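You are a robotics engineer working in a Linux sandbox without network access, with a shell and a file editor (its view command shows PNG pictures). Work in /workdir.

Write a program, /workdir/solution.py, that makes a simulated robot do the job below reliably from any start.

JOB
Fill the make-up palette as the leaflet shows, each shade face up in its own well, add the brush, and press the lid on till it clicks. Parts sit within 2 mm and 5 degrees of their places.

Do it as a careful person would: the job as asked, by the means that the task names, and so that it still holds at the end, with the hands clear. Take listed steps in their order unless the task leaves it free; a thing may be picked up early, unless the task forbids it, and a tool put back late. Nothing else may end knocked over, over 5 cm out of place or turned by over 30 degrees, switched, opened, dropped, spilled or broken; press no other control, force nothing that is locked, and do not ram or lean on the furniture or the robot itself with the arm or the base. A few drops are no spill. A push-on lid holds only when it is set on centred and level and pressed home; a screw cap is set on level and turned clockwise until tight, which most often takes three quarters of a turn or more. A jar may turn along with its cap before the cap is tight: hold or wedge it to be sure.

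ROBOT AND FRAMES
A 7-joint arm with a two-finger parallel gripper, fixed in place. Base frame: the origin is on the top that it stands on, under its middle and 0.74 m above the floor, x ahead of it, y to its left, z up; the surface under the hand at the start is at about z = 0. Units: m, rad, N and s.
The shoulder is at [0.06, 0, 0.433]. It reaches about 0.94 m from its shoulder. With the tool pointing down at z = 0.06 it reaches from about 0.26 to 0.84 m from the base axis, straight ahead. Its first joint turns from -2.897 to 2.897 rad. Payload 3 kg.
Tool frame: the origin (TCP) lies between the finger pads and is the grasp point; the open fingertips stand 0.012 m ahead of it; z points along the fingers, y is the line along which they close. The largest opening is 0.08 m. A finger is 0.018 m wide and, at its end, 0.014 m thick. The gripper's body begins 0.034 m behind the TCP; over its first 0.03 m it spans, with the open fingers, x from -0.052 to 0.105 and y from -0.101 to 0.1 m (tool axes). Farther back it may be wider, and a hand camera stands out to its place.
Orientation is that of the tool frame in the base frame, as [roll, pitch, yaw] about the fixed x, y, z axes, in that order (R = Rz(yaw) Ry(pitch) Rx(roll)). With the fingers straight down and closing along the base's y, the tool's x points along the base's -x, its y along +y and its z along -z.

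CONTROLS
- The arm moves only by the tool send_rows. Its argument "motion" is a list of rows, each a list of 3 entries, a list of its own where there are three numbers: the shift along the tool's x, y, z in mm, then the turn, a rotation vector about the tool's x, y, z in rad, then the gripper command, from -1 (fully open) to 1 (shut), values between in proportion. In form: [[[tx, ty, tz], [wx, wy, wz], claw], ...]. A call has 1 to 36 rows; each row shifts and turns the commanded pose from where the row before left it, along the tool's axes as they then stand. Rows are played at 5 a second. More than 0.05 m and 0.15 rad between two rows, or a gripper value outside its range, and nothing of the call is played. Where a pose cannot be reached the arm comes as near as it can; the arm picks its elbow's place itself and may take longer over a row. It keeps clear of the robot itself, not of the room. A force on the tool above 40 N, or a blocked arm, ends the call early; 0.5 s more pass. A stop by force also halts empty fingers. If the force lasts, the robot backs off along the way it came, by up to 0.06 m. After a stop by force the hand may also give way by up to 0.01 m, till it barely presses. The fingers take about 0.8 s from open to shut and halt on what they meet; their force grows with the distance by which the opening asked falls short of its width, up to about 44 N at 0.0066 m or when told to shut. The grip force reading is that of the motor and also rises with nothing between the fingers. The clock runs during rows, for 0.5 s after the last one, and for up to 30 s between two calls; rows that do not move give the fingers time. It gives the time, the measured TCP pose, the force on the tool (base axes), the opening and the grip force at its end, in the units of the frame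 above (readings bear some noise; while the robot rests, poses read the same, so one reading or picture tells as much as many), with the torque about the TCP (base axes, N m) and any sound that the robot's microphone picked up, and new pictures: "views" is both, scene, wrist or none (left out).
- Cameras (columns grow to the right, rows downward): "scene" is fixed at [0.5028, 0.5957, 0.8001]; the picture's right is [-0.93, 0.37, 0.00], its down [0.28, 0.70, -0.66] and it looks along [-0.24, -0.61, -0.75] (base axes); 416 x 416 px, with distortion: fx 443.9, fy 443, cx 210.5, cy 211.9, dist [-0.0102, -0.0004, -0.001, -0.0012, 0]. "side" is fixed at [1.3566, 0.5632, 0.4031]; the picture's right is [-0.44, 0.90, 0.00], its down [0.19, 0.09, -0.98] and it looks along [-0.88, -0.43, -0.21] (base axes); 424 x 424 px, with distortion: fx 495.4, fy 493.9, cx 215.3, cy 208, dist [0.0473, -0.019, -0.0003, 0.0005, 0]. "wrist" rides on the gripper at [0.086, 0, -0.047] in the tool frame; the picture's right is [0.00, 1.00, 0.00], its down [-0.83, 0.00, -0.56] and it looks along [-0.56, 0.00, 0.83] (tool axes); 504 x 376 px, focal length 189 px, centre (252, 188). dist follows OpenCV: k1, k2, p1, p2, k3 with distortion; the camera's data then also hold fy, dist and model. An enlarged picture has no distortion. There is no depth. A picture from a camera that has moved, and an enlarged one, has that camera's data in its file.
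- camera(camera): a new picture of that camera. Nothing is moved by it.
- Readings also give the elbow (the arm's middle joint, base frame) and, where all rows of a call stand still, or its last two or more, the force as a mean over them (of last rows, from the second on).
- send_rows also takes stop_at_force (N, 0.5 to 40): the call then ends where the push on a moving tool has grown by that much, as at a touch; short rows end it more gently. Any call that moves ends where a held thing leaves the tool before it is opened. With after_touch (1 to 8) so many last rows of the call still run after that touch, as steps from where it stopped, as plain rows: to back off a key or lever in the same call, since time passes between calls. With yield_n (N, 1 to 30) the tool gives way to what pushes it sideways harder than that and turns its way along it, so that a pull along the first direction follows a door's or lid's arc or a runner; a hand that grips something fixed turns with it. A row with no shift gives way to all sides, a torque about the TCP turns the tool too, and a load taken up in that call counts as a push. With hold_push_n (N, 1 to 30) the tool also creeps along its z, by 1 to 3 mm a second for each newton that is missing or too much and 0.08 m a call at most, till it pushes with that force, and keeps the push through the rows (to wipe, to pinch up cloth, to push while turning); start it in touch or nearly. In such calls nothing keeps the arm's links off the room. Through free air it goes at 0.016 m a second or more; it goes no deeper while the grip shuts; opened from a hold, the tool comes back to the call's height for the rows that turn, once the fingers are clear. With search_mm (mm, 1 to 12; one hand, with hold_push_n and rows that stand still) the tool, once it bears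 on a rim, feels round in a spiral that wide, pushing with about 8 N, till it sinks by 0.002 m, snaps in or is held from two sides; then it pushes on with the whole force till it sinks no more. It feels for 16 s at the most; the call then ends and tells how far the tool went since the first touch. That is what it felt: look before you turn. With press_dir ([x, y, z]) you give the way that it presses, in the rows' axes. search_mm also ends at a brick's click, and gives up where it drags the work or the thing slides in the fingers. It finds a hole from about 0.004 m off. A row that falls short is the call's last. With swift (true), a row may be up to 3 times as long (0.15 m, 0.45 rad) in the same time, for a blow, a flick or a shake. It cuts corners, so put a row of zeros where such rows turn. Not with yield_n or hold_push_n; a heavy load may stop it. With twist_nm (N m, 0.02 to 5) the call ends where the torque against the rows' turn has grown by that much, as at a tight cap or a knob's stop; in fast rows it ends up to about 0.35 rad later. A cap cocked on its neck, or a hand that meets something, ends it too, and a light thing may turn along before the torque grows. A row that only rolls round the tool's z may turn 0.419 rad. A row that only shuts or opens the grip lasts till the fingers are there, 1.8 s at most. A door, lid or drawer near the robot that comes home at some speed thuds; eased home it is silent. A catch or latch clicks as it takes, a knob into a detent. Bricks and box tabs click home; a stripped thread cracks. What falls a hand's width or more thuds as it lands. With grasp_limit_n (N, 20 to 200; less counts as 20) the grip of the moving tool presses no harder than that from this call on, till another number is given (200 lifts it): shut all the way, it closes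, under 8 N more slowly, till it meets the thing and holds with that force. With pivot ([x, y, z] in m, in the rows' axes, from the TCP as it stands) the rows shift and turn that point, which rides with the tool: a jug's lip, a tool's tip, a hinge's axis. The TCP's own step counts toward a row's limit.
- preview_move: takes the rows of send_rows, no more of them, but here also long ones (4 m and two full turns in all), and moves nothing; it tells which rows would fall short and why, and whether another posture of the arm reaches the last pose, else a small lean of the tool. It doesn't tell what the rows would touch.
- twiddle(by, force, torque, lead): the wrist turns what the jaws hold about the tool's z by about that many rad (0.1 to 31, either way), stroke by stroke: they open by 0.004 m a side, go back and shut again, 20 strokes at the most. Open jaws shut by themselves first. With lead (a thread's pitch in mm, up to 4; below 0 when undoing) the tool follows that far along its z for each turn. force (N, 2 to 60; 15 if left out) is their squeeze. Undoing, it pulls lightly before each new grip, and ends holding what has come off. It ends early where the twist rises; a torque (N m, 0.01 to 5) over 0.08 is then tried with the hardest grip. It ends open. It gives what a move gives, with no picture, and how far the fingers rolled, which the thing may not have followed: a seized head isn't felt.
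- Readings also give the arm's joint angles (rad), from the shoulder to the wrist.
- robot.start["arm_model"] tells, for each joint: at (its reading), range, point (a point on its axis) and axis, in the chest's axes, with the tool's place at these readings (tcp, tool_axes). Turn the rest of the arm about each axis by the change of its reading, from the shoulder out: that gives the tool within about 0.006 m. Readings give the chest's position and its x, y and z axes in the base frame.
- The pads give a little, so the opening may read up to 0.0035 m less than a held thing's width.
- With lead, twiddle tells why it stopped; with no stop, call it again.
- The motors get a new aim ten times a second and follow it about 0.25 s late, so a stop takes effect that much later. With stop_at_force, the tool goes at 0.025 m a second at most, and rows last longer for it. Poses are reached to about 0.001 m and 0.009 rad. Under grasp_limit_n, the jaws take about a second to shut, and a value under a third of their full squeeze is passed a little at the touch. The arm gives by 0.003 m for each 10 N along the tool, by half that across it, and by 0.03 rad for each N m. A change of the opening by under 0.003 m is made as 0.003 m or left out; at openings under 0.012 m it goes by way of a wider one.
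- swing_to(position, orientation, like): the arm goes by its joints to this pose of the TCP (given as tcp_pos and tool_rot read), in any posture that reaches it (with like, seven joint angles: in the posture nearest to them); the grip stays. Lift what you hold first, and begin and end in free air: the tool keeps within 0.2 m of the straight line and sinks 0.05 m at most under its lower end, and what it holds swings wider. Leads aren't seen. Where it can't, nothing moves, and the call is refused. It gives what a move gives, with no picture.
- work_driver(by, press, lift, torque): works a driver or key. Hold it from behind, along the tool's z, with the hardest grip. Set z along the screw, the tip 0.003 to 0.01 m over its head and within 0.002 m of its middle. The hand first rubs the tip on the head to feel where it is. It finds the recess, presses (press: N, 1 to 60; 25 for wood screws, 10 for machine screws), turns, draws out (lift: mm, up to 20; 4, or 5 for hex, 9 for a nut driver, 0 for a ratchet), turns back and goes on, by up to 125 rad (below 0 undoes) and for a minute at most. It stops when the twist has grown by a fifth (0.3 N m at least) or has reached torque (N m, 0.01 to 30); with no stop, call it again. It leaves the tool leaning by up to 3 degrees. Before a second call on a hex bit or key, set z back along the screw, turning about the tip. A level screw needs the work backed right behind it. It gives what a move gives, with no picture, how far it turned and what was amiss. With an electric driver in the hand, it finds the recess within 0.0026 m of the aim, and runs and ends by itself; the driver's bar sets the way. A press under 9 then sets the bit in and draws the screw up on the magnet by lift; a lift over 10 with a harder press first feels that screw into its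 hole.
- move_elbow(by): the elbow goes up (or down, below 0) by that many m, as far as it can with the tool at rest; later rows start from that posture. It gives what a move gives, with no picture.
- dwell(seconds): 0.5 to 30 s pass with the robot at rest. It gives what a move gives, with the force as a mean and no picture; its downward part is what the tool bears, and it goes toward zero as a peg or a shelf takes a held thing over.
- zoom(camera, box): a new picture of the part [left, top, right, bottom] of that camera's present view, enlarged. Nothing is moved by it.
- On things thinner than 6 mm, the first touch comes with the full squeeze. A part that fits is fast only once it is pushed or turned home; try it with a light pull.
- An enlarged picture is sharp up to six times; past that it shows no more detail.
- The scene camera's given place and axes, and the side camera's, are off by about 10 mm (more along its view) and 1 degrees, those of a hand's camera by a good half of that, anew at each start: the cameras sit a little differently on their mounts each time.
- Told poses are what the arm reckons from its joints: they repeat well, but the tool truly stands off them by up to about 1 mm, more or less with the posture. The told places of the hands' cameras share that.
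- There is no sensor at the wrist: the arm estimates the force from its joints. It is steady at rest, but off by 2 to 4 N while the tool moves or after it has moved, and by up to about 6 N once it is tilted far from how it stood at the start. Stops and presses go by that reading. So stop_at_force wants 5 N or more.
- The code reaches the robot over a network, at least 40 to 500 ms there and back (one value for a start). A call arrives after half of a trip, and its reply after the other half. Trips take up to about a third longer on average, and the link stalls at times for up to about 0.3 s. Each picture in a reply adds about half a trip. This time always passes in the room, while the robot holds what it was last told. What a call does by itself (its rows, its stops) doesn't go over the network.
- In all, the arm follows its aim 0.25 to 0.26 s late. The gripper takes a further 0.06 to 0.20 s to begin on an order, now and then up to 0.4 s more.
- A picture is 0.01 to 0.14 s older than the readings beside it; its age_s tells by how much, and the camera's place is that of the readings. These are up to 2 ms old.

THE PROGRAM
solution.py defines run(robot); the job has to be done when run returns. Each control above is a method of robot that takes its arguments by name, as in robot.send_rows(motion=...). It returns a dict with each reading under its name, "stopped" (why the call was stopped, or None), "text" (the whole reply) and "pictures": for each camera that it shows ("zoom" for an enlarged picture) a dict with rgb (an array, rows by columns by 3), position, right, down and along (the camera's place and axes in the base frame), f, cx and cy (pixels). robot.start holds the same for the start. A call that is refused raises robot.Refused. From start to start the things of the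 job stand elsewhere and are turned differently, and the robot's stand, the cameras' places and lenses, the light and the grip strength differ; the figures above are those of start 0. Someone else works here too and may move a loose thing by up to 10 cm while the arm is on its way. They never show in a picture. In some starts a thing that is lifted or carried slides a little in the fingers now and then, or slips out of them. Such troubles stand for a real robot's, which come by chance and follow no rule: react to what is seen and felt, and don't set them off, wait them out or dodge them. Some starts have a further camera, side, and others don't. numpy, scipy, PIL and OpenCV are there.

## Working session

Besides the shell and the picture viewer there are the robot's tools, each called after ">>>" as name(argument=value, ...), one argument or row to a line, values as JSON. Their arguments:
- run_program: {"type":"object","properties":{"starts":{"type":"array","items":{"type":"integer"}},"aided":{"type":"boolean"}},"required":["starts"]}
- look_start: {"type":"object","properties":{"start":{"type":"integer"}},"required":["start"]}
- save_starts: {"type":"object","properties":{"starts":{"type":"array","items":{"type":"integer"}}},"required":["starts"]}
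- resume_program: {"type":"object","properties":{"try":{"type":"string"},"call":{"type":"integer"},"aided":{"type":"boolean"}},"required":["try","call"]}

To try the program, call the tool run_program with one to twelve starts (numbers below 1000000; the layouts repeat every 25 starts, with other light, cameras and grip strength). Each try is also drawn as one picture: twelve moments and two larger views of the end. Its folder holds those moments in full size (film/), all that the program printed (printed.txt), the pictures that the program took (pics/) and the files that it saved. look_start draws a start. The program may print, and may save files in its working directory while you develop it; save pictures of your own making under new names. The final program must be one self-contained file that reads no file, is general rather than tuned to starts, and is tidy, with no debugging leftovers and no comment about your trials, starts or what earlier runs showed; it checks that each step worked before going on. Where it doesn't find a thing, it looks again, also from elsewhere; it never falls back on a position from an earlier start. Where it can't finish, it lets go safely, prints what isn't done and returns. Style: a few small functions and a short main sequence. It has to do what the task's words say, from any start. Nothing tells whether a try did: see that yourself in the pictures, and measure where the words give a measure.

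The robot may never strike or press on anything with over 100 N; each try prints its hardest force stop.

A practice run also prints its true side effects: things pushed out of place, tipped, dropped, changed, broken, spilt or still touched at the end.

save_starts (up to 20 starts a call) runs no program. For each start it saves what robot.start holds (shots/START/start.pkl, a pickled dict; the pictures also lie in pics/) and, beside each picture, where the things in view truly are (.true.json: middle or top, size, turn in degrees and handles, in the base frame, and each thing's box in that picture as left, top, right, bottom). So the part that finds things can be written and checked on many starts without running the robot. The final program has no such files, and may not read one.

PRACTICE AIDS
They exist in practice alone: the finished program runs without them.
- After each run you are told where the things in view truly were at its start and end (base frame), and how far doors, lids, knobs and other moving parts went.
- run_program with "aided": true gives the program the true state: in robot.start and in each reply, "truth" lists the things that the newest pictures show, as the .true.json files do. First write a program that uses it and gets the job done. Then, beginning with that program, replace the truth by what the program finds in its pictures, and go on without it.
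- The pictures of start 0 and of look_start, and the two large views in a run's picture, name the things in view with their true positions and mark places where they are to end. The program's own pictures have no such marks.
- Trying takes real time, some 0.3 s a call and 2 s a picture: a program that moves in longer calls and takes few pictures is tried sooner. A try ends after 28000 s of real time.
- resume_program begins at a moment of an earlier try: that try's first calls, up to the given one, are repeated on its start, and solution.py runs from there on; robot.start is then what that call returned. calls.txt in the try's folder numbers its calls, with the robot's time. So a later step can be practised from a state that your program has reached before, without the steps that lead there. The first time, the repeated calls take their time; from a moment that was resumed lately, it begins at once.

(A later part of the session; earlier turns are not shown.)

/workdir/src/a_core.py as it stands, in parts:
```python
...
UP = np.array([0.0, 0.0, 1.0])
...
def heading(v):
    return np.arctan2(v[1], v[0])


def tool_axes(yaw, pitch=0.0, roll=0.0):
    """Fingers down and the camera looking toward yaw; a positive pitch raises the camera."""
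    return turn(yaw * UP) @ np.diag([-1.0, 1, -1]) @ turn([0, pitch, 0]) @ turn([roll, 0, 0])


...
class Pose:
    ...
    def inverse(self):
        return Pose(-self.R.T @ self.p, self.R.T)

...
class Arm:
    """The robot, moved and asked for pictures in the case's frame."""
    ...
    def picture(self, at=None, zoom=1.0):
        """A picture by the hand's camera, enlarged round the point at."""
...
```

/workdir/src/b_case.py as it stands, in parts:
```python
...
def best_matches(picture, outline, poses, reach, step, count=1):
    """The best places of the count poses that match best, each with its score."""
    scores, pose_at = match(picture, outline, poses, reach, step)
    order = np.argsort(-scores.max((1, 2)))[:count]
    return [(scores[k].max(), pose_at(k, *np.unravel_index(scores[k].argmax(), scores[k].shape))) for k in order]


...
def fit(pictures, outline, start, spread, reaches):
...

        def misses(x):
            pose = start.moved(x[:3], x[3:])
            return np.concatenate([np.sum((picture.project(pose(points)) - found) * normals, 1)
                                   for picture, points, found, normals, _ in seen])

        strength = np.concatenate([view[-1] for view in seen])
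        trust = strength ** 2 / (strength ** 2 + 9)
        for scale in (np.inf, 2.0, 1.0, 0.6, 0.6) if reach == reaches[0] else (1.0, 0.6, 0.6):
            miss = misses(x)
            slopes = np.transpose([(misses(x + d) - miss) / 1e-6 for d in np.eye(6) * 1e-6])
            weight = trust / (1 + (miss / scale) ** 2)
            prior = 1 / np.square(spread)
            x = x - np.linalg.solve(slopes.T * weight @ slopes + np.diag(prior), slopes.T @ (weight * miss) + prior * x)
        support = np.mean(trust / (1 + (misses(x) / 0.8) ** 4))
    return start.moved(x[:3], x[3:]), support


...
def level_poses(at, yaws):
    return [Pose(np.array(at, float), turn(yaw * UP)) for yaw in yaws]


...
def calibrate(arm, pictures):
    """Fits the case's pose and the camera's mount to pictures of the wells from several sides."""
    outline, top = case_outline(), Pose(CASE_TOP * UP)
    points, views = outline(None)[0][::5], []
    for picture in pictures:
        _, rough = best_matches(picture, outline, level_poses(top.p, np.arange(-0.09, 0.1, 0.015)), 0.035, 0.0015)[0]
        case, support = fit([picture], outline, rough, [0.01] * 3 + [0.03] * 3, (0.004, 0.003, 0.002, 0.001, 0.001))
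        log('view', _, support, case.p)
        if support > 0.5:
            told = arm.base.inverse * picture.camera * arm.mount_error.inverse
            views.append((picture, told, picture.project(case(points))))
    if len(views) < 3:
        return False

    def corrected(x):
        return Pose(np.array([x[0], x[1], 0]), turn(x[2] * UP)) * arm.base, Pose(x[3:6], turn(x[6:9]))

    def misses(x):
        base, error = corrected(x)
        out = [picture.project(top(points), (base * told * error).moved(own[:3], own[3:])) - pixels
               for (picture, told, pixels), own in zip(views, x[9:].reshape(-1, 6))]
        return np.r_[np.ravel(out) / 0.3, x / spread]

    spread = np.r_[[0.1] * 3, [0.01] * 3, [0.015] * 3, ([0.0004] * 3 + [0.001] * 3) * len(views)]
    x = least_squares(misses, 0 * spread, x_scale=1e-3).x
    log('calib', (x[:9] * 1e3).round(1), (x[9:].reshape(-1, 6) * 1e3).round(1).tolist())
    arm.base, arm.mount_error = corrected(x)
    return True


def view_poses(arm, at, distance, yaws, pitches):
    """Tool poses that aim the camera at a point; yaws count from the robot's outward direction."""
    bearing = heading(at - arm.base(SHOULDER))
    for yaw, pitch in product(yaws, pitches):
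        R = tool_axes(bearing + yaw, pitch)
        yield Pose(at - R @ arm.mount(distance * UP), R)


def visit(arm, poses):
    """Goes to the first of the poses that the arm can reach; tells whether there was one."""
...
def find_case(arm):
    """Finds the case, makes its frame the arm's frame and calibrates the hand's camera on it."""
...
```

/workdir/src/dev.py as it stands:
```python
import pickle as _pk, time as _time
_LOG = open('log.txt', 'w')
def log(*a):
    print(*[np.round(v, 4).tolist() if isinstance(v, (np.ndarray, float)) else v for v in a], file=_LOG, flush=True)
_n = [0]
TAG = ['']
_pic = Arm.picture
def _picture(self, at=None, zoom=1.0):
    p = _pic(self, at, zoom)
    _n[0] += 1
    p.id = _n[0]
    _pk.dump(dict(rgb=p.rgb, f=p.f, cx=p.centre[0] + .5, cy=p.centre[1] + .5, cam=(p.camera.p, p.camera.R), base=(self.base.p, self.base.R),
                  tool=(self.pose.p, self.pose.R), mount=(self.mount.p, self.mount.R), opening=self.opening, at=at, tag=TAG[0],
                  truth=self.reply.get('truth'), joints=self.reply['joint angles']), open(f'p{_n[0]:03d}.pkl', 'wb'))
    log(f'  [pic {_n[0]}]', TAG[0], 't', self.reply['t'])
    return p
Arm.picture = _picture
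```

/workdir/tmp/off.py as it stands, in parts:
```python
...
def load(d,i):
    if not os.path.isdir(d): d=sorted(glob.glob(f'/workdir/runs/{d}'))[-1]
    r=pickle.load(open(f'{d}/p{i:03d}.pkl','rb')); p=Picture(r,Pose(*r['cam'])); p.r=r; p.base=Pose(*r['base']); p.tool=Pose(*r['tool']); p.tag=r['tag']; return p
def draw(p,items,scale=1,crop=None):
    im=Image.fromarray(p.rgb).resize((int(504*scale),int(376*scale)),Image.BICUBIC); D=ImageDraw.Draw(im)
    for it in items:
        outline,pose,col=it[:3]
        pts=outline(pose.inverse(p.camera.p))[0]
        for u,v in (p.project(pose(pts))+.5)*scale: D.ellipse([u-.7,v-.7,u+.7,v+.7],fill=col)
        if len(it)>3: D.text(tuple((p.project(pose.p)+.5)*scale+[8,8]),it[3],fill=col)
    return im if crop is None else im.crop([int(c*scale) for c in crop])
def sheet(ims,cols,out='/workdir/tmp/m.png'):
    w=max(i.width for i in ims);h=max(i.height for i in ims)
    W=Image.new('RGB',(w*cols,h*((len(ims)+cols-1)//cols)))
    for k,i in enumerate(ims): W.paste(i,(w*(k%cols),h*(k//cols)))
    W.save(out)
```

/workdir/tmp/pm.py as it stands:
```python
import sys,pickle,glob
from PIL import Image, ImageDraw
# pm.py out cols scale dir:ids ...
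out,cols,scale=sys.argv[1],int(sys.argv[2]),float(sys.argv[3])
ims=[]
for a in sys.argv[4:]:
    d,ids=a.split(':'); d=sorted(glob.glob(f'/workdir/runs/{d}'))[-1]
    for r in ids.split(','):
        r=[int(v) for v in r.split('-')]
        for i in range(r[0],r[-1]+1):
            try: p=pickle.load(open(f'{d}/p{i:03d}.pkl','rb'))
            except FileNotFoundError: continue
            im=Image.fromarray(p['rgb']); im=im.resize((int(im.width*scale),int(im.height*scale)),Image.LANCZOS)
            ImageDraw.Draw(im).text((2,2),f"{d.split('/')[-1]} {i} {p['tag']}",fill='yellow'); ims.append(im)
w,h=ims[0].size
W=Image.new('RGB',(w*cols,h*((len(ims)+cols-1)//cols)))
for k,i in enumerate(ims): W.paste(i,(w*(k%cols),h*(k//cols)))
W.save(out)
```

```bash
cd /workdir; python3 - <<'E'
s=open('src/b_case.py').read()
s=s.replace('''        for scale in (np.inf, 2.0, 1.0, 0.6, 0.6) if reach == reaches[0] else (1.0, 0.6, 0.6):
''','''        width = reach * pictures[-1].f / np.linalg.norm(pose.p - pictures[-1].camera.p)
        for scale in np.maximum(width * np.array([1, 0.5, 0.25, 0.15]), 0.5):
''')
s=s.replace('''        _, rough = best_matches(picture, outline, level_poses(top.p, np.arange(-0.09, 0.1, 0.015)), 0.035, 0.0015)[0]
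''','''        guesses = [pose for lift in np.arange(-0.016, 0.017, 0.004)
                   for pose in level_poses(top(lift * UP), np.arange(-0.08, 0.09, 0.02))]
        _, rough = best_matches(picture, outline, guesses, 0.04, 0.0015)[0]
''')
s=s.replace("(0.004, 0.003, 0.002, 0.001, 0.001))","(0.003, 0.003, 0.002, 0.001, 0.001))").replace("if support > 0.5:","if support > 0.7:")
open('src/b_case.py','w').write(s)
E
cd tmp; python3 -c "
from off import *
class A: pass
for d in ('008_start17','008_start5'):
    t=time.time()
    P=[load(d,i) for i in (2,3,4,5)]; a=A(); a.base=P[0].base; a.mount_error=Pose(np.zeros(3))
    print(calibrate(a,P),a.base.inverse.p,np.degrees(heading(a.base.inverse.R[:,0])),time.time()-t)
ims=[]
for d,i in (('008_start17',9),('008_start17',11),('008_start17',15),('008_start17',13)):
    ims.append(draw(load(d,i),[],2.5,(165,90,365,280)))
ims.append(draw(load('008_start17',17),[],2.5,(180,10,380,200)))
ims.append(draw(load('008_start17',22),[],2.5,(90,0,290,190)))
sheet(ims,3)
" 
```

```text
view 0.8748999834060669 0.9816 [0.0025, 0.0038, 0.0222]
view 0.8726999759674072 0.981 [0.0071, 0.0084, 0.022]
view 0.8891000151634216 0.9807 [0.005, -0.002, 0.0222]
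view 0.819100022315979 0.9601 [0.0105, -0.0063, 0.0257]
calib [-8.0, -2.8, 2.3, -2.4, -2.9, -9.9, -1.9, -9.8, 1.2] [[0.0, 0.1, -0.0, 0.7, 0.2, 0.2], [-0.0, -0.1, 0.2, 0.7, -0.6, -0.2], [-0.1, -0.1, 0.0, 0.3, 0.5, 0.1], [0.1, 0.0, -0.2, 2.0, -0.7, 0.0]]
True [ 0.25829001 -0.11762799  0.        ] -135.1335063298732 0.7283234596252441
view 0.904699981212616 0.977 [0.0065, 0.0016, 0.0219]
view 0.8844000101089478 0.9733 [0.0114, -0.0012, 0.022]
view 0.8989999890327454 0.983 [0.0023, -0.0029, 0.0218]
view 0.8995000123977661 0.9765 [0.006, -0.0099, 0.0216]
calib [-7.5, 4.1, -4.5, 1.0, -2.1, -10.4, 6.2, 9.5, 0.3] [[-0.1, -0.3, -0.1, -0.5, 0.2, -0.1], [0.4, 0.1, -0.1, 0.5, -1.0, -0.8], [-0.2, -0.2, -0.0, -0.5, -0.0, 0.1], [-0.1, 0.4, 0.3, 0.8, 0.4, 0.8]]
True [ 0.39845519 -0.26588929  0.        ] -179.7394356434711 0.717353105545044
```

View /workdir/tmp/m.png

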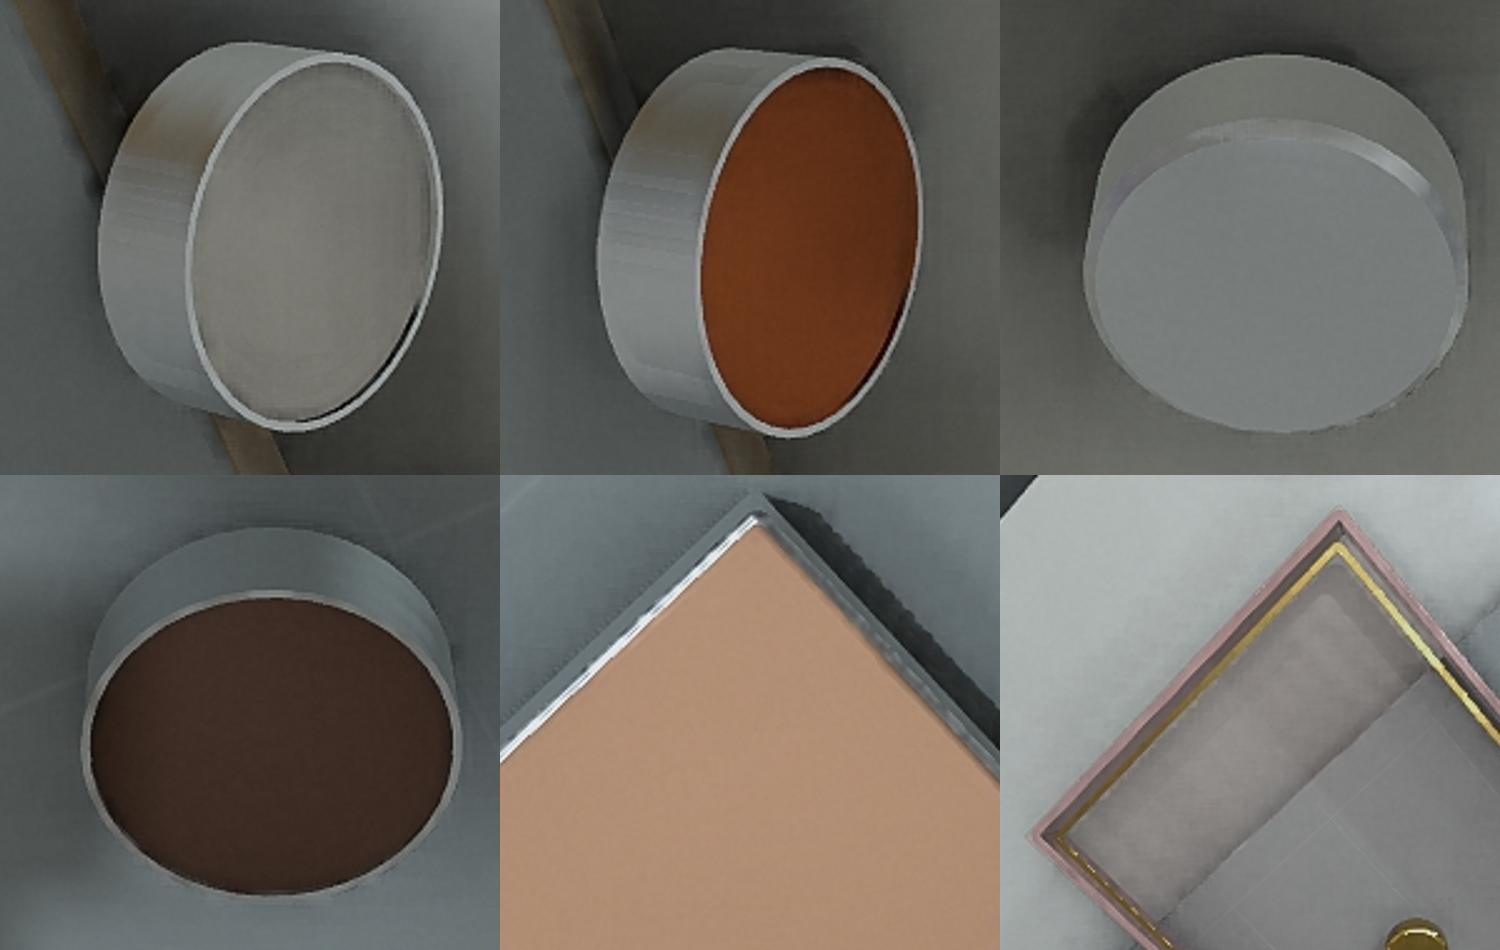

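```bash
cd /workdir; cat > tmp/col1.py <<'E'
def run(robot):
    arm = Arm(robot)
    T={t['name']:t for t in robot.start['truth']}
    find_case(arm)
    c=arm.base.inverse; log('case',c.p,np.degrees(heading(c.R[:,0])), T.get('empty palette case',{}).get('centre'))
    def elbow():
        if abs(arm.reply['joint angles'][2])>0.7:
            j=arm.reply['joint angles']
            try: arm.reply=robot.move_elbow(by=0.3); log('elbow',j,arm.reply['joint angles'],arm.reply['stopped'])
            except robot.Refused as e: log('elbow refused',e)
    TAG[0]='survey'
    for X in (0.28,0.0,-0.28):
        at=np.array([X,0.0,0.02]); elbow()
        ok=visit(arm, view_poses(arm, at, 0.42, (0,0.4,-0.4), (0.55,0.3,0.7)))
        log('survey',ok,arm.reply['joint angles'])
        r=robot.camera(camera='wrist'); T.update({t['name']:t for t in r['truth']})
        arm.picture(at,1.6)
    _pk.dump(T,open('truth.pkl','wb'))
    for n,t in T.items():
        odd=t.get('tilt',0)>3 or any(w in n for w in ('white','lid','brush','peach'))
        if not any(w in n for w in (' pan','brush','lid')): continue
        at=arm.base(t['centre']); TAG[0]=n
        for yaws in ([(0,-0.5,0.5,3.14),(1.5,1.0,2.0,2.6,3.14,0.5)] if odd else [(0,-0.5,0.5,3.14)]):
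            d=0.25 if 'lid' in n else 0.19; elbow()
            ok=visit(arm, (q for q in view_poses(arm, at, d, yaws, (0.0,0.3,0.55,-0.3)) if q.p[1]<0.2))
            log(n,ok,arm.reply['joint angles'])
            if ok: arm.picture(at,1.5 if 'lid' in n else 2.7 if 'brush' in n else 4)
    TAG[0]='leaflet'
    R=tool_axes(np.pi/2,-0.3); at=np.array([0,0.32,0.14])
    if visit(arm,[Pose(np.array([0,0.12,0.3]),R)]): arm.picture(at,2.5)
E
cat src/a_core.py src/b_case.py src/dev.py tmp/col1.py > solution.py; python3 -c "import solution"
```

```text
(no output)
```

>>> run_program(
  starts=[34,36,12,32,16,44,46,24,42,30],
  aided=true,
)

```text
start 34: the program ran to its end; ended at 154 s after 112 calls; force stops 0; side effects: none; picture: runs/009_start34/film.png
truly, at the start (base frame, m): white eyeshadow pan middle [0.288, 0.146, 0.005], turned 74.0 degrees; gold eyeshadow pan middle [0.46, -0.038, 0.024], turned 144.0 degrees; orange eyeshadow pan middle [0.445, 0.088, 0.024], turned 3.0 degrees; pink eyeshadow pan middle [0.57, -0.025, 0.024], turned -58.0 degrees; purple eyeshadow pan middle [0.243, 0.091, 0.005], turned 126.0 degrees; brown eyeshadow pan middle [0.407, 0.246, 0.006], turned 117.0 degrees; teal eyeshadow pan middle [0.4, 0.123, 0.024], turned -149.0 degrees; blue eyeshadow pan middle [0.487, 0.131, 0.024], turned -87.0 degrees; black eyeshadow pan middle [0.586, 0.123, 0.024], turned -24.0 degrees; berry blusher pan middle [0.05, -0.22, 0.023], turned -137.0 degrees; peach blusher pan middle [0.107, -0.163, 0.023], turned -134.0 degrees; small eyeshadow brush middle [0.512, -0.106, 0.024], turned 9.0 degrees; clear palette lid middle [0.172, -0.368, 0.036], turned 32.0 degrees; palette leaflet middle [0.524, -0.311, 0.133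], turned -135.0 degrees; palette work board middle [0.322, -0.11, 0.013], turned -135.0 degrees; empty palette case middle [0.294, -0.082, 0.025], turned -135.0 degrees
truly, at the end (base frame, m): white eyeshadow pan middle [0.288, 0.146, 0.005], turned 74.0 degrees; gold eyeshadow pan middle [0.46, -0.038, 0.024], turned 144.0 degrees; orange eyeshadow pan middle [0.445, 0.088, 0.024], turned 3.0 degrees; pink eyeshadow pan middle [0.57, -0.025, 0.024], turned -58.0 degrees; purple eyeshadow pan middle [0.243, 0.091, 0.005], turned 126.0 degrees; brown eyeshadow pan middle [0.407, 0.246, 0.006], turned 117.0 degrees; teal eyeshadow pan middle [0.4, 0.123, 0.024], turned -149.0 degrees; blue eyeshadow pan middle [0.487, 0.131, 0.024], turned -87.0 degrees; black eyeshadow pan middle [0.586, 0.123, 0.024], turned -24.0 degrees; berry blusher pan middle [0.05, -0.22, 0.023], turned -137.0 degrees; peach blusher pan middle [0.107, -0.163, 0.023], turned -134.0 degrees; small eyeshadow brush middle [0.512, -0.106, 0.024], turned 9.0 degrees; clear palette lid middle [0.172, -0.368, 0.036], turned 32.0 degrees; palette leaflet middle [0.524, -0.311, 0.133], turned -135.0 degrees; empty palette case middle [0.294, -0.082, 0.025], turned -135.0 degrees; palette work board middle [0.322, -0.11, 0.013], turned -135.0 degrees

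start 36: the program ran to its end; ended at 145 s after 90 calls; force stops 0; side effects: none; picture: runs/009_start36/film.png
truly, at the start (base frame, m): white eyeshadow pan middle [0.25, 0.776, 0.014], turned -59.0 degrees; gold eyeshadow pan middle [0.369, 0.581, 0.024], turned 149.0 degrees; orange eyeshadow pan middle [0.138, 0.491, 0.024], turned -86.0 degrees; pink eyeshadow pan middle [0.447, 0.662, 0.024], turned 4.0 degrees; purple eyeshadow pan middle [0.099, 0.742, 0.005], turned 0.0 degrees; brown eyeshadow pan middle [0.086, 0.534, 0.006], turned 40.0 degrees; teal eyeshadow pan middle [0.14, 0.573, 0.024], turned -105.0 degrees; blue eyeshadow pan middle [0.226, 0.64, 0.024], turned 95.0 degrees; black eyeshadow pan middle [0.385, 0.689, 0.024], turned -117.0 degrees; berry blusher pan middle [0.269, 0.052, 0.023], turned -161.0 degrees; peach blusher pan middle [0.191, 0.21, 0.023], turned -89.0 degrees; small eyeshadow brush middle [0.424, 0.477, 0.024], turned 159.0 degrees; clear palette lid middle [0.396, 0.157, 0.036], turned -90.0 degrees; empty palette case middle [0.266, 0.4, 0.025], turned -90.0 degrees; palette work board middle [0.306, 0.4, 0.013], turned -90.0 degrees
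truly, at the end (base frame, m): white eyeshadow pan middle [0.25, 0.776, 0.014], turned -59.0 degrees; gold eyeshadow pan middle [0.369, 0.581, 0.024], turned 149.0 degrees; orange eyeshadow pan middle [0.138, 0.491, 0.024], turned -86.0 degrees; pink eyeshadow pan middle [0.447, 0.662, 0.024], turned 4.0 degrees; purple eyeshadow pan middle [0.099, 0.742, 0.005], turned 0.0 degrees; brown eyeshadow pan middle [0.086, 0.534, 0.006], turned 40.0 degrees; teal eyeshadow pan middle [0.14, 0.573, 0.024], turned -105.0 degrees; blue eyeshadow pan middle [0.226, 0.64, 0.024], turned 95.0 degrees; black eyeshadow pan middle [0.385, 0.689, 0.024], turned -117.0 degrees; berry blusher pan middle [0.269, 0.052, 0.023], turned -161.0 degrees; peach blusher pan middle [0.191, 0.21, 0.023], turned -89.0 degrees; small eyeshadow brush middle [0.424, 0.477, 0.024], turned 159.0 degrees; clear palette lid middle [0.396, 0.157, 0.036], turned -90.0 degrees; empty palette case middle [0.266, 0.4, 0.025], turned -90.0 degrees; palette work board middle [0.306, 0.4, 0.013], turned -90.0 degrees; palette leaflet middle [0.597, 0.497, 0.133], turned -91.0 degrees

start 12: the program ran to its end; ended at 95 s after 91 calls; force stops 0; side effects: none; picture: runs/009_start12/film.png
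truly, at the start (base frame, m): white eyeshadow pan middle [0.179, 0.776, 0.014], turned -169.0 degrees; gold eyeshadow pan middle [0.309, 0.583, 0.024], turned -178.0 degrees; orange eyeshadow pan middle [0.186, 0.697, 0.024], turned -61.0 degrees; pink eyeshadow pan middle [0.302, 0.716, 0.024], turned -173.0 degrees; purple eyeshadow pan middle [0.252, 0.731, 0.024], turned 5.0 degrees; brown eyeshadow pan middle [0.092, 0.659, 0.006], turned 81.0 degrees; teal eyeshadow pan middle [0.176, 0.623, 0.024], turned -1.0 degrees; blue eyeshadow pan middle [0.101, 0.501, 0.006], turned -19.0 degrees; black eyeshadow pan middle [0.432, 0.644, 0.024], turned -39.0 degrees; berry blusher pan middle [0.13, 0.44, 0.021], turned -113.0 degrees; peach blusher pan middle [0.246, 0.026, 0.018], turned 0.0 degrees; small eyeshadow brush middle [0.444, 0.448, 0.024], turned -112.0 degrees; clear palette lid middle [0.396, 0.157, 0.036], turned -90.0 degrees; empty palette case middle [0.266, 0.4, 0.025], turned -90.0 degrees; palette work board middle [0.306, 0.4, 0.013], turned -90.0 degrees
truly, at the end (base frame, m): white eyeshadow pan middle [0.179, 0.776, 0.014], turned -169.0 degrees; gold eyeshadow pan middle [0.309, 0.583, 0.024], turned -178.0 degrees; orange eyeshadow pan middle [0.186, 0.697, 0.024], turned -61.0 degrees; pink eyeshadow pan middle [0.302, 0.716, 0.024], turned -173.0 degrees; purple eyeshadow pan middle [0.252, 0.731, 0.024], turned 5.0 degrees; brown eyeshadow pan middle [0.092, 0.659, 0.006], turned 81.0 degrees; teal eyeshadow pan middle [0.176, 0.623, 0.024], turned -1.0 degrees; blue eyeshadow pan middle [0.101, 0.501, 0.006], turned -19.0 degrees; black eyeshadow pan middle [0.432, 0.644, 0.024], turned -39.0 degrees; berry blusher pan middle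 [0.13, 0.44, 0.021], turned -113.0 degrees; peach blusher pan middle [0.246, 0.026, 0.018], turned 0.0 degrees; small eyeshadow brush middle [0.444, 0.448, 0.024], turned -112.0 degrees; clear palette lid middle [0.396, 0.157, 0.036], turned -90.0 degrees; palette leaflet middle [0.591, 0.4, 0.133], turned -90.0 degrees; empty palette case middle [0.266, 0.4, 0.025], turned -90.0 degrees; palette work board middle [0.306, 0.4, 0.013], turned -90.0 degrees

start 32: the program ran to its end; ended at 148 s after 103 calls; force stops 0; side effects: none; picture: runs/009_start32/film.png
truly, at the start (base frame, m): white eyeshadow pan middle [0.498, 0.139, 0.024], turned -109.0 degrees; gold eyeshadow pan middle [0.25, -0.305, 0.024], turned 170.0 degrees; orange eyeshadow pan middle [0.347, 0.073, 0.024], turned 86.0 degrees; pink eyeshadow pan middle [0.51, 0.041, 0.024], turned -21.0 degrees; purple eyeshadow pan middle [0.327, 0.148, 0.015], turned -59.0 degrees; brown eyeshadow pan middle [0.443, 0.231, 0.015], turned 135.0 degrees; teal eyeshadow pan middle [0.382, 0.002, 0.024], turned -141.0 degrees; blue eyeshadow pan middle [0.199, 0.05, 0.006], turned -31.0 degrees; black eyeshadow pan middle [0.617, 0.056, 0.014], turned 119.0 degrees; berry blusher pan middle [0.015, -0.255, 0.023], turned -137.0 degrees; peach blusher pan middle [0.071, -0.199, 0.023], turned -134.0 degrees; small eyeshadow brush middle [0.39, -0.154, 0.024], turned -142.0 degrees; clear palette lid middle [0.124, -0.404, 0.036], turned -138.0 degrees; empty palette case middle [0.259, -0.117, 0.025], turned -135.0 degrees; palette work board middle [0.287, -0.146, 0.013], turned -135.0 degrees; purple pyjama shorts middle [0.654, 0.316, 0.034], its own corners (two of the hem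, then the upper outer ends) [[0.63, 0.355, 0.001], [0.544, 0.257, 0.001], [0.619, 0.184, 0.006], [0.742, 0.271, 0.002]], the middle of its top edge [0.615, 0.248, 0.001], 18% lying open
truly, at the end (base frame, m): white eyeshadow pan middle [0.498, 0.139, 0.024], turned -109.0 degrees; gold eyeshadow pan middle [0.25, -0.305, 0.024], turned 170.0 degrees; orange eyeshadow pan middle [0.347, 0.073, 0.024], turned 86.0 degrees; pink eyeshadow pan middle [0.51, 0.041, 0.024], turned -21.0 degrees; purple eyeshadow pan middle [0.327, 0.148, 0.015], turned -59.0 degrees; brown eyeshadow pan middle [0.443, 0.231, 0.015], turned 135.0 degrees; teal eyeshadow pan middle [0.382, 0.002, 0.024], turned -141.0 degrees; blue eyeshadow pan middle [0.199, 0.05, 0.006], turned -31.0 degrees; black eyeshadow pan middle [0.617, 0.056, 0.014], turned 119.0 degrees; berry blusher pan middle [0.015, -0.255, 0.023], turned -137.0 degrees; peach blusher pan middle [0.071, -0.199, 0.023], turned -134.0 degrees; small eyeshadow brush middle [0.39, -0.154, 0.024], turned -142.0 degrees; clear palette lid middle [0.124, -0.404, 0.036], turned -138.0 degrees; empty palette case middle [0.259, -0.117, 0.025], turned -135.0 degrees; palette work board middle [0.287, -0.146, 0.013], turned -135.0 degrees; palette leaflet middle [0.55, -0.299, 0.133], turned -135.0 degrees

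start 16: the program ran to its end; ended at 104 s after 87 calls; force stops 0; side effects: none; picture: runs/009_start16/film.png
truly, at the start (base frame, m): white eyeshadow pan middle [0.663, -0.162, 0.024], turned -118.0 degrees; gold eyeshadow pan middle [0.183, -0.406, 0.024], turned 41.0 degrees; orange eyeshadow pan middle [0.623, -0.242, 0.024], turned -157.0 degrees; pink eyeshadow pan middle [0.532, -0.312, 0.024], turned 114.0 degrees; purple eyeshadow pan middle [0.518, -0.137, 0.024], turned -141.0 degrees; brown eyeshadow pan middle [0.578, -0.103, 0.006], turned 64.0 degrees; teal eyeshadow pan middle [0.42, -0.094, 0.006], turned 127.0 degrees; blue eyeshadow pan middle [0.629, -0.104, 0.006], turned -85.0 degrees; black eyeshadow pan middle [0.602, -0.392, 0.024], turned 95.0 degrees; berry blusher pan middle [0.03, -0.191, 0.023], turned 178.0 degrees; peach blusher pan middle [0.11, -0.191, 0.023], turned -179.0 degrees; small eyeshadow brush middle [0.49, -0.397, 0.024], turned -170.0 degrees; clear palette lid middle [-0.008, -0.436, 0.033], turned 87.0 degrees; palette leaflet middle [0.3, -0.591, 0.133], turned 180.0 degrees; empty palette case middle [0.3, -0.266, 0.025], turned 180.0 degrees; palette work board middle [0.3, -0.306, 0.013], turned 180.0 degrees
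truly, at the end (base frame, m): white eyeshadow pan middle [0.663, -0.162, 0.024], turned -118.0 degrees; gold eyeshadow pan middle [0.183, -0.406, 0.024], turned 41.0 degrees; orange eyeshadow pan middle [0.623, -0.242, 0.024], turned -157.0 degrees; pink eyeshadow pan middle [0.532, -0.312, 0.024], turned 114.0 degrees; purple eyeshadow pan middle [0.518, -0.137, 0.024], turned -141.0 degrees; brown eyeshadow pan middle [0.578, -0.103, 0.006], turned 64.0 degrees; teal eyeshadow pan middle [0.42, -0.094, 0.006], turned 127.0 degrees; blue eyeshadow pan middle [0.629, -0.104, 0.006], turned -85.0 degrees; black eyeshadow pan middle [0.602, -0.392, 0.024], turned 95.0 degrees; berry blusher pan middle [0.03, -0.191, 0.023], turned 178.0 degrees; peach blusher pan middle [0.11, -0.191, 0.023], turned -179.0 degrees; small eyeshadow brush middle [0.49, -0.397, 0.024], turned -170.0 degrees; clear palette lid middle [-0.008, -0.436, 0.033], turned 87.0 degrees; palette leaflet middle [0.3, -0.591, 0.133], turned 180.0 degrees; empty palette case middle [0.3, -0.266, 0.025], turned 180.0 degrees; palette work board middle [0.3, -0.306, 0.013], turned 180.0 degrees

start 44: the program ran to its end; ended at 116 s after 105 calls; force stops 0; side effects: none; picture: runs/009_start44/film.png
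truly, at the start (base frame, m): white eyeshadow pan middle [0.271, 0.422, 0.024], turned 174.0 degrees; gold eyeshadow pan middle [0.449, 0.303, 0.024], turned -1.0 degrees; orange eyeshadow pan middle [0.102, 0.23, 0.006], turned 155.0 degrees; pink eyeshadow pan middle [0.387, 0.418, 0.024], turned 64.0 degrees; purple eyeshadow pan middle [0.237, 0.351, 0.024], turned 20.0 degrees; brown eyeshadow pan middle [0.209, 0.504, 0.005], turned -173.0 degrees; teal eyeshadow pan middle [0.096, 0.394, 0.006], turned 58.0 degrees; blue eyeshadow pan middle [0.165, 0.331, 0.024], turned -116.0 degrees; black eyeshadow pan middle [0.376, 0.351, 0.024], turned 10.0 degrees; berry blusher pan middle [0.191, -0.17, 0.023], turned -92.0 degrees; peach blusher pan middle [0.191, -0.09, 0.023], turned -89.0 degrees; small eyeshadow brush middle [0.294, 0.308, 0.024], turned -82.0 degrees; clear palette lid middle [0.396, -0.143, 0.036], turned -90.0 degrees; palette leaflet middle [0.595, 0.104, 0.133], turned -90.0 degrees; palette work board middle [0.306, 0.1, 0.013], turned -90.0 degrees; empty palette case middle [0.266, 0.1, 0.025], turned -90.0 degrees
truly, at the end (base frame, m): white eyeshadow pan middle [0.271, 0.422, 0.024], turned 174.0 degrees; gold eyeshadow pan middle [0.449, 0.303, 0.024], turned -1.0 degrees; orange eyeshadow pan middle [0.102, 0.23, 0.006], turned 155.0 degrees; pink eyeshadow pan middle [0.387, 0.418, 0.024], turned 64.0 degrees; purple eyeshadow pan middle [0.237, 0.351, 0.024], turned 20.0 degrees; brown eyeshadow pan middle [0.209, 0.504, 0.005], turned -173.0 degrees; teal eyeshadow pan middle [0.096, 0.394, 0.006], turned 58.0 degrees; blue eyeshadow pan middle [0.165, 0.331, 0.024], turned -116.0 degrees; black eyeshadow pan middle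 [0.376, 0.351, 0.024], turned 10.0 degrees; berry blusher pan middle [0.191, -0.17, 0.023], turned -92.0 degrees; peach blusher pan middle [0.191, -0.09, 0.023], turned -89.0 degrees; small eyeshadow brush middle [0.294, 0.308, 0.024], turned -82.0 degrees; clear palette lid middle [0.396, -0.143, 0.036], turned -90.0 degrees; palette leaflet middle [0.595, 0.104, 0.133], turned -90.0 degrees; empty palette case middle [0.266, 0.1, 0.025], turned -90.0 degrees; palette work board middle [0.306, 0.1, 0.013], turned -90.0 degrees

start 46: the program ran to its end; ended at 118 s after 95 calls; force stops 0; side effects: none; picture: runs/009_start46/film.png
truly, at the start (base frame, m): white eyeshadow pan middle [0.726, -0.089, 0.006], turned 6.0 degrees; gold eyeshadow pan middle [0.563, -0.462, 0.024], turned -111.0 degrees; orange eyeshadow pan middle [0.467, -0.096, 0.005], turned -82.0 degrees; pink eyeshadow pan middle [0.759, -0.347, 0.024], turned -30.0 degrees; purple eyeshadow pan middle [0.388, -0.14, 0.024], turned -123.0 degrees; brown eyeshadow pan middle [0.614, -0.21, 0.024], turned 11.0 degrees; teal eyeshadow pan middle [0.518, -0.124, 0.014], turned -82.0 degrees; blue eyeshadow pan middle [0.602, -0.086, 0.006], turned 25.0 degrees; black eyeshadow pan middle [0.644, -0.378, 0.024], turned -116.0 degrees; berry blusher pan middle [0.13, -0.191, 0.023], turned 178.0 degrees; peach blusher pan middle [0.21, -0.191, 0.023], turned -179.0 degrees; small eyeshadow brush middle [0.541, -0.387, 0.024], turned -24.0 degrees; clear palette lid middle [0.122, -0.345, 0.036], turned 21.0 degrees; empty palette case middle [0.4, -0.266, 0.025], turned 180.0 degrees; palette work board middle [0.4, -0.306, 0.013], turned 180.0 degrees
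truly, at the end (base frame, m): white eyeshadow pan middle [0.726, -0.089, 0.006], turned 6.0 degrees; gold eyeshadow pan middle [0.563, -0.462, 0.024], turned -111.0 degrees; orange eyeshadow pan middle [0.467, -0.096, 0.005], turned -82.0 degrees; pink eyeshadow pan middle [0.759, -0.347, 0.024], turned -30.0 degrees; purple eyeshadow pan middle [0.388, -0.14, 0.024], turned -123.0 degrees; brown eyeshadow pan middle [0.614, -0.21, 0.024], turned 11.0 degrees; teal eyeshadow pan middle [0.518, -0.124, 0.014], turned -82.0 degrees; blue eyeshadow pan middle [0.602, -0.086, 0.006], turned 25.0 degrees; black eyeshadow pan middle [0.644, -0.378, 0.024], turned -116.0 degrees; berry blusher pan middle [0.13, -0.191, 0.023], turned 178.0 degrees; peach blusher pan middle [0.21, -0.191, 0.023], turned -179.0 degrees; small eyeshadow brush middle [0.541, -0.387, 0.024], turned -24.0 degrees; clear palette lid middle [0.122, -0.345, 0.036], turned 21.0 degrees; palette leaflet middle [0.403, -0.6, 0.133], turned 180.0 degrees; empty palette case middle [0.4, -0.266, 0.025], turned 180.0 degrees; palette work board middle [0.4, -0.306, 0.013], turned 180.0 degrees

start 24: the program ran to its end; ended at 109 s after 86 calls; force stops 0; side effects: none; picture: runs/009_start24/film.png
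truly, at the start (base frame, m): white eyeshadow pan middle [0.195, 0.779, 0.015], turned -1.0 degrees; gold eyeshadow pan middle [0.382, 0.323, 0.024], turned 35.0 degrees; orange eyeshadow pan middle [0.254, 0.731, 0.024], turned 125.0 degrees; pink eyeshadow pan middle [0.456, 0.631, 0.024], turned -65.0 degrees; purple eyeshadow pan middle [0.234, 0.568, 0.024], turned -118.0 degrees; brown eyeshadow pan middle [0.254, 0.636, 0.024], turned -171.0 degrees; teal eyeshadow pan middle [0.09, 0.539, 0.006], turned -47.0 degrees; blue eyeshadow pan middle [0.097, 0.651, 0.006], turned -131.0 degrees; black eyeshadow pan middle [0.341, 0.724, 0.024], turned -159.0 degrees; berry blusher pan middle [0.191, 0.13, 0.023], turned -92.0 degrees; peach blusher pan middle [0.097, 0.445, 0.005], turned 86.0 degrees; small eyeshadow brush middle [0.4, 0.55, 0.024], turned 51.0 degrees; clear palette lid middle [0.447, 0.073, 0.032], turned 173.0 degrees; palette leaflet middle [0.591, 0.4, 0.133], turned -90.0 degrees
truly, at the end (base frame, m): white eyeshadow pan middle [0.195, 0.779, 0.015], turned -1.0 degrees; gold eyeshadow pan middle [0.382, 0.323, 0.024], turned 35.0 degrees; orange eyeshadow pan middle [0.254, 0.731, 0.024], turned 125.0 degrees; pink eyeshadow pan middle [0.456, 0.631, 0.024], turned -65.0 degrees; purple eyeshadow pan middle [0.234, 0.568, 0.024], turned -118.0 degrees; brown eyeshadow pan middle [0.254, 0.636, 0.024], turned -171.0 degrees; teal eyeshadow pan middle [0.09, 0.539, 0.006], turned -47.0 degrees; blue eyeshadow pan middle [0.097, 0.651, 0.006], turned -131.0 degrees; black eyeshadow pan middle [0.341, 0.724, 0.024], turned -159.0 degrees; berry blusher pan middle [0.191, 0.13, 0.023], turned -92.0 degrees; peach blusher pan middle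 [0.097, 0.445, 0.005], turned 86.0 degrees; small eyeshadow brush middle [0.4, 0.55, 0.024], turned 51.0 degrees; clear palette lid middle [0.447, 0.073, 0.032], turned 173.0 degrees; palette leaflet middle [0.591, 0.4, 0.133], turned -90.0 degrees; empty palette case middle [0.266, 0.4, 0.025], turned -90.0 degrees; palette work board middle [0.306, 0.4, 0.013], turned -90.0 degrees

start 42: the program ran to its end; ended at 128 s after 101 calls; force stops 0; side effects: none; picture: runs/009_start42/film.png
truly, at the start (base frame, m): white eyeshadow pan middle [0.28, 0.102, 0.015], turned -20.0 degrees; gold eyeshadow pan middle [0.489, -0.067, 0.024], turned -175.0 degrees; orange eyeshadow pan middle [0.321, 0.142, 0.015], turned 142.0 degrees; pink eyeshadow pan middle [0.535, 0.106, 0.024], turned -148.0 degrees; purple eyeshadow pan middle [0.328, 0.052, 0.024], turned 28.0 degrees; brown eyeshadow pan middle [0.443, 0.132, 0.024], turned -46.0 degrees; teal eyeshadow pan middle [0.369, 0.223, 0.005], turned -162.0 degrees; blue eyeshadow pan middle [0.187, 0.05, 0.006], turned -50.0 degrees; black eyeshadow pan middle [0.552, -0.019, 0.024], turned 51.0 degrees; berry blusher pan middle [0.015, -0.255, 0.023], turned -137.0 degrees; peach blusher pan middle [0.071, -0.199, 0.023], turned -134.0 degrees; small eyeshadow brush middle [0.4, -0.218, 0.024], turned -149.0 degrees; clear palette lid middle [0.114, -0.395, 0.036], turned -134.0 degrees; purple pyjama shorts middle [0.654, 0.316, 0.034], its own corners (two of the hem, then the upper outer ends) [[0.63, 0.355, 0.001], [0.544, 0.257, 0.001], [0.619, 0.184, 0.006], [0.742, 0.271, 0.002]], the middle of its top edge [0.615, 0.248, 0.001], 18% lying open
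truly, at the end (base frame, m): white eyeshadow pan middle [0.28, 0.102, 0.015], turned -20.0 degrees; gold eyeshadow pan middle [0.489, -0.067, 0.024], turned -175.0 degrees; orange eyeshadow pan middle [0.321, 0.142, 0.015], turned 142.0 degrees; pink eyeshadow pan middle [0.535, 0.106, 0.024], turned -148.0 degrees; purple eyeshadow pan middle [0.328, 0.052, 0.024], turned 28.0 degrees; brown eyeshadow pan middle [0.443, 0.132, 0.024], turned -46.0 degrees; teal eyeshadow pan middle [0.369, 0.223, 0.005], turned -162.0 degrees; blue eyeshadow pan middle [0.187, 0.05, 0.006], turned -50.0 degrees; black eyeshadow pan middle [0.552, -0.019, 0.024], turned 51.0 degrees; berry blusher pan middle [0.015, -0.255, 0.023], turned -137.0 degrees; peach blusher pan middle [0.071, -0.199, 0.023], turned -134.0 degrees; small eyeshadow brush middle [0.4, -0.218, 0.024], turned -149.0 degrees; clear palette lid middle [0.114, -0.395, 0.036], turned -134.0 degrees; palette leaflet middle [0.489, -0.347, 0.133], turned -135.0 degrees; empty palette case middle [0.259, -0.117, 0.025], turned -135.0 degrees; palette work board middle [0.287, -0.146, 0.013], turned -135.0 degrees

start 30: the program ran to its end; ended at 92 s after 85 calls; force stops 0; side effects: none; picture: runs/009_start30/film.png
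truly, at the start (base frame, m): white eyeshadow pan middle [0.435, -0.121, 0.015], turned -180.0 degrees; gold eyeshadow pan middle [0.584, -0.411, 0.024], turned -97.0 degrees; orange eyeshadow pan middle [0.763, -0.267, 0.024], turned -39.0 degrees; pink eyeshadow pan middle [0.785, -0.35, 0.006], turned -32.0 degrees; purple eyeshadow pan middle [0.694, -0.168, 0.024], turned -177.0 degrees; brown eyeshadow pan middle [0.587, -0.101, 0.006], turned 67.0 degrees; teal eyeshadow pan middle [0.786, -0.161, 0.006], turned -17.0 degrees; blue eyeshadow pan middle [0.522, -0.114, 0.006], turned 14.0 degrees; black eyeshadow pan middle [0.671, -0.318, 0.024], turned -32.0 degrees; berry blusher pan middle [0.13, -0.191, 0.023], turned 178.0 degrees; peach blusher pan middle [0.026, -0.257, 0.018], turned 90.0 degrees; small eyeshadow brush middle [0.522, -0.421, 0.024], turned -78.0 degrees; clear palette lid middle [0.157, -0.396, 0.036], turned 180.0 degrees; empty palette case middle [0.4, -0.266, 0.025], turned 180.0 degrees; palette work board middle [0.4, -0.306, 0.013], turned 180.0 degrees; palette leaflet middle [0.391, -0.596, 0.133], turned -180.0 degrees
truly, at the end (base frame, m): white eyeshadow pan middle [0.435, -0.121, 0.015], turned -180.0 degrees; gold eyeshadow pan middle [0.584, -0.411, 0.024], turned -97.0 degrees; orange eyeshadow pan middle [0.763, -0.267, 0.024], turned -39.0 degrees; pink eyeshadow pan middle [0.785, -0.35, 0.006], turned -32.0 degrees; purple eyeshadow pan middle [0.694, -0.168, 0.024], turned -177.0 degrees; brown eyeshadow pan middle [0.587, -0.101, 0.006], turned 67.0 degrees; teal eyeshadow pan middle [0.786, -0.161, 0.006], turned -17.0 degrees; blue eyeshadow pan middle [0.522, -0.114, 0.006], turned 14.0 degrees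; black eyeshadow pan middle [0.671, -0.318, 0.024], turned -32.0 degrees; berry blusher pan middle [0.13, -0.191, 0.023], turned 178.0 degrees; peach blusher pan middle [0.026, -0.257, 0.018], turned 90.0 degrees; small eyeshadow brush middle [0.522, -0.421, 0.024], turned -78.0 degrees; clear palette lid middle [0.157, -0.396, 0.036], turned 180.0 degrees; palette leaflet middle [0.391, -0.596, 0.133], turned -180.0 degrees; empty palette case middle [0.4, -0.266, 0.025], turned 180.0 degrees; palette work board middle [0.4, -0.306, 0.013], turned 180.0 degrees
```

```bash
cd /workdir; for d in runs/009*; do echo $d $(grep -E '^case' $d/log.txt) $(grep calib $d/log.txt | cut -d']' -f1) F:$(grep False $d/log.txt | cut -d' ' -f1); done; grep -h elbow runs/009_start34/log.txt | head -5; python3 - <<'E'
import glob,pickle,subprocess
a=[]
for d in sorted(glob.glob('runs/009*')):
    n=len(glob.glob(d+'/p0*.pkl')); a.append(f"{d.split('/')[-1]}:{n}")
subprocess.run(['python3','tmp/pm.py','tmp/m.png','4','0.7']+a)
E
```

```text
runs/009_start12 case [0.2652, 0.3998, 0.0] -89.7276 [0.266, 0.4, 0.025] calib [0.8, -2.2, -4.8, -1.0, 1.9, -7.7, 2.3, -0.4, -1.4 F:
runs/009_start16 case [0.2988, -0.2656, 0.0] 179.8299 [0.3, -0.266, 0.025] calib [2.8, 1.4, 3.0, -1.1, 1.5, -3.3, -2.3, 4.0, -0.1 F:
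runs/009_start24 case [0.2665, 0.3991, 0.0] -89.946 None calib [-11.9, -3.5, -0.9, -1.3, 2.3, -2.4, 4.6, -5.3, 0.1 F:
runs/009_start30 case [0.3999, -0.2657, 0.0] 179.8469 [0.4, -0.266, 0.025] calib [-7.1, 1.3, 2.7, -4.1, -4.9, -1.4, 6.5, 1.9, -0.5 F:
runs/009_start32 case [0.2586, -0.118, 0.0] -135.0785 [0.259, -0.117, 0.025] calib [-10.2, -8.2, 1.4, -7.0, -1.4, -16.2, -8.7, -9.4, -7.4 F:
runs/009_start34 case [0.2948, -0.0821, 0.0] -135.2927 [0.294, -0.082, 0.025] calib [11.1, -4.1, 5.1, 5.0, 7.1, 2.4, -1.7, -4.0, -1.0 F:
runs/009_start36 case [0.2675, 0.3992, 0.0] -90.0685 [0.266, 0.4, 0.025] calib [-17.8, -1.5, 1.2, -5.8, -0.8, -8.6, -2.6, -11.4, -1.3 F:
runs/009_start42 case [0.2591, -0.1177, 0.0] -134.7833 None calib [9.5, -2.1, -3.8, -0.1, 0.9, 1.7, -9.5, 3.5, 0.7 F:
runs/009_start44 case [0.2661, 0.0991, 0.0] -90.0383 [0.266, 0.1, 0.025] calib [-8.9, -15.1, 0.7, -4.7, 7.1, 6.6, -6.1, -2.9, 4.0 F:
runs/009_start46 case [0.3999, -0.266, 0.0] 179.9903 [0.4, -0.266, 0.025] calib [-1.1, 10.0, 0.2, -0.8, 2.3, 3.0, 7.2, 5.5, 0.2 F:
elbow [0.11, -0.183, -0.737, 3.033, -0.468, 0.276, -2.398] [0.106, -0.183, -0.733, 3.033, -0.466, 0.278, -2.395] None
elbow [1.688, 0.496, -0.799, 2.824, 1.688, 0.356, -2.808] [0.358, 0.37, 0.398, 2.8, 1.574, -0.133, -2.908] None
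elbow [-0.496, 0.634, 0.983, 3.035, 1.126, -0.578, -2.63] [-0.494, 0.632, 0.981, 3.033, 1.129, -0.574, -2.632] None
elbow [-1.23, 0.895, 0.946, 2.136, 2.159, -0.475, -3.559] [-1.229, 0.894, 0.944, 2.136, 2.161, -0.473, -3.555] None
```

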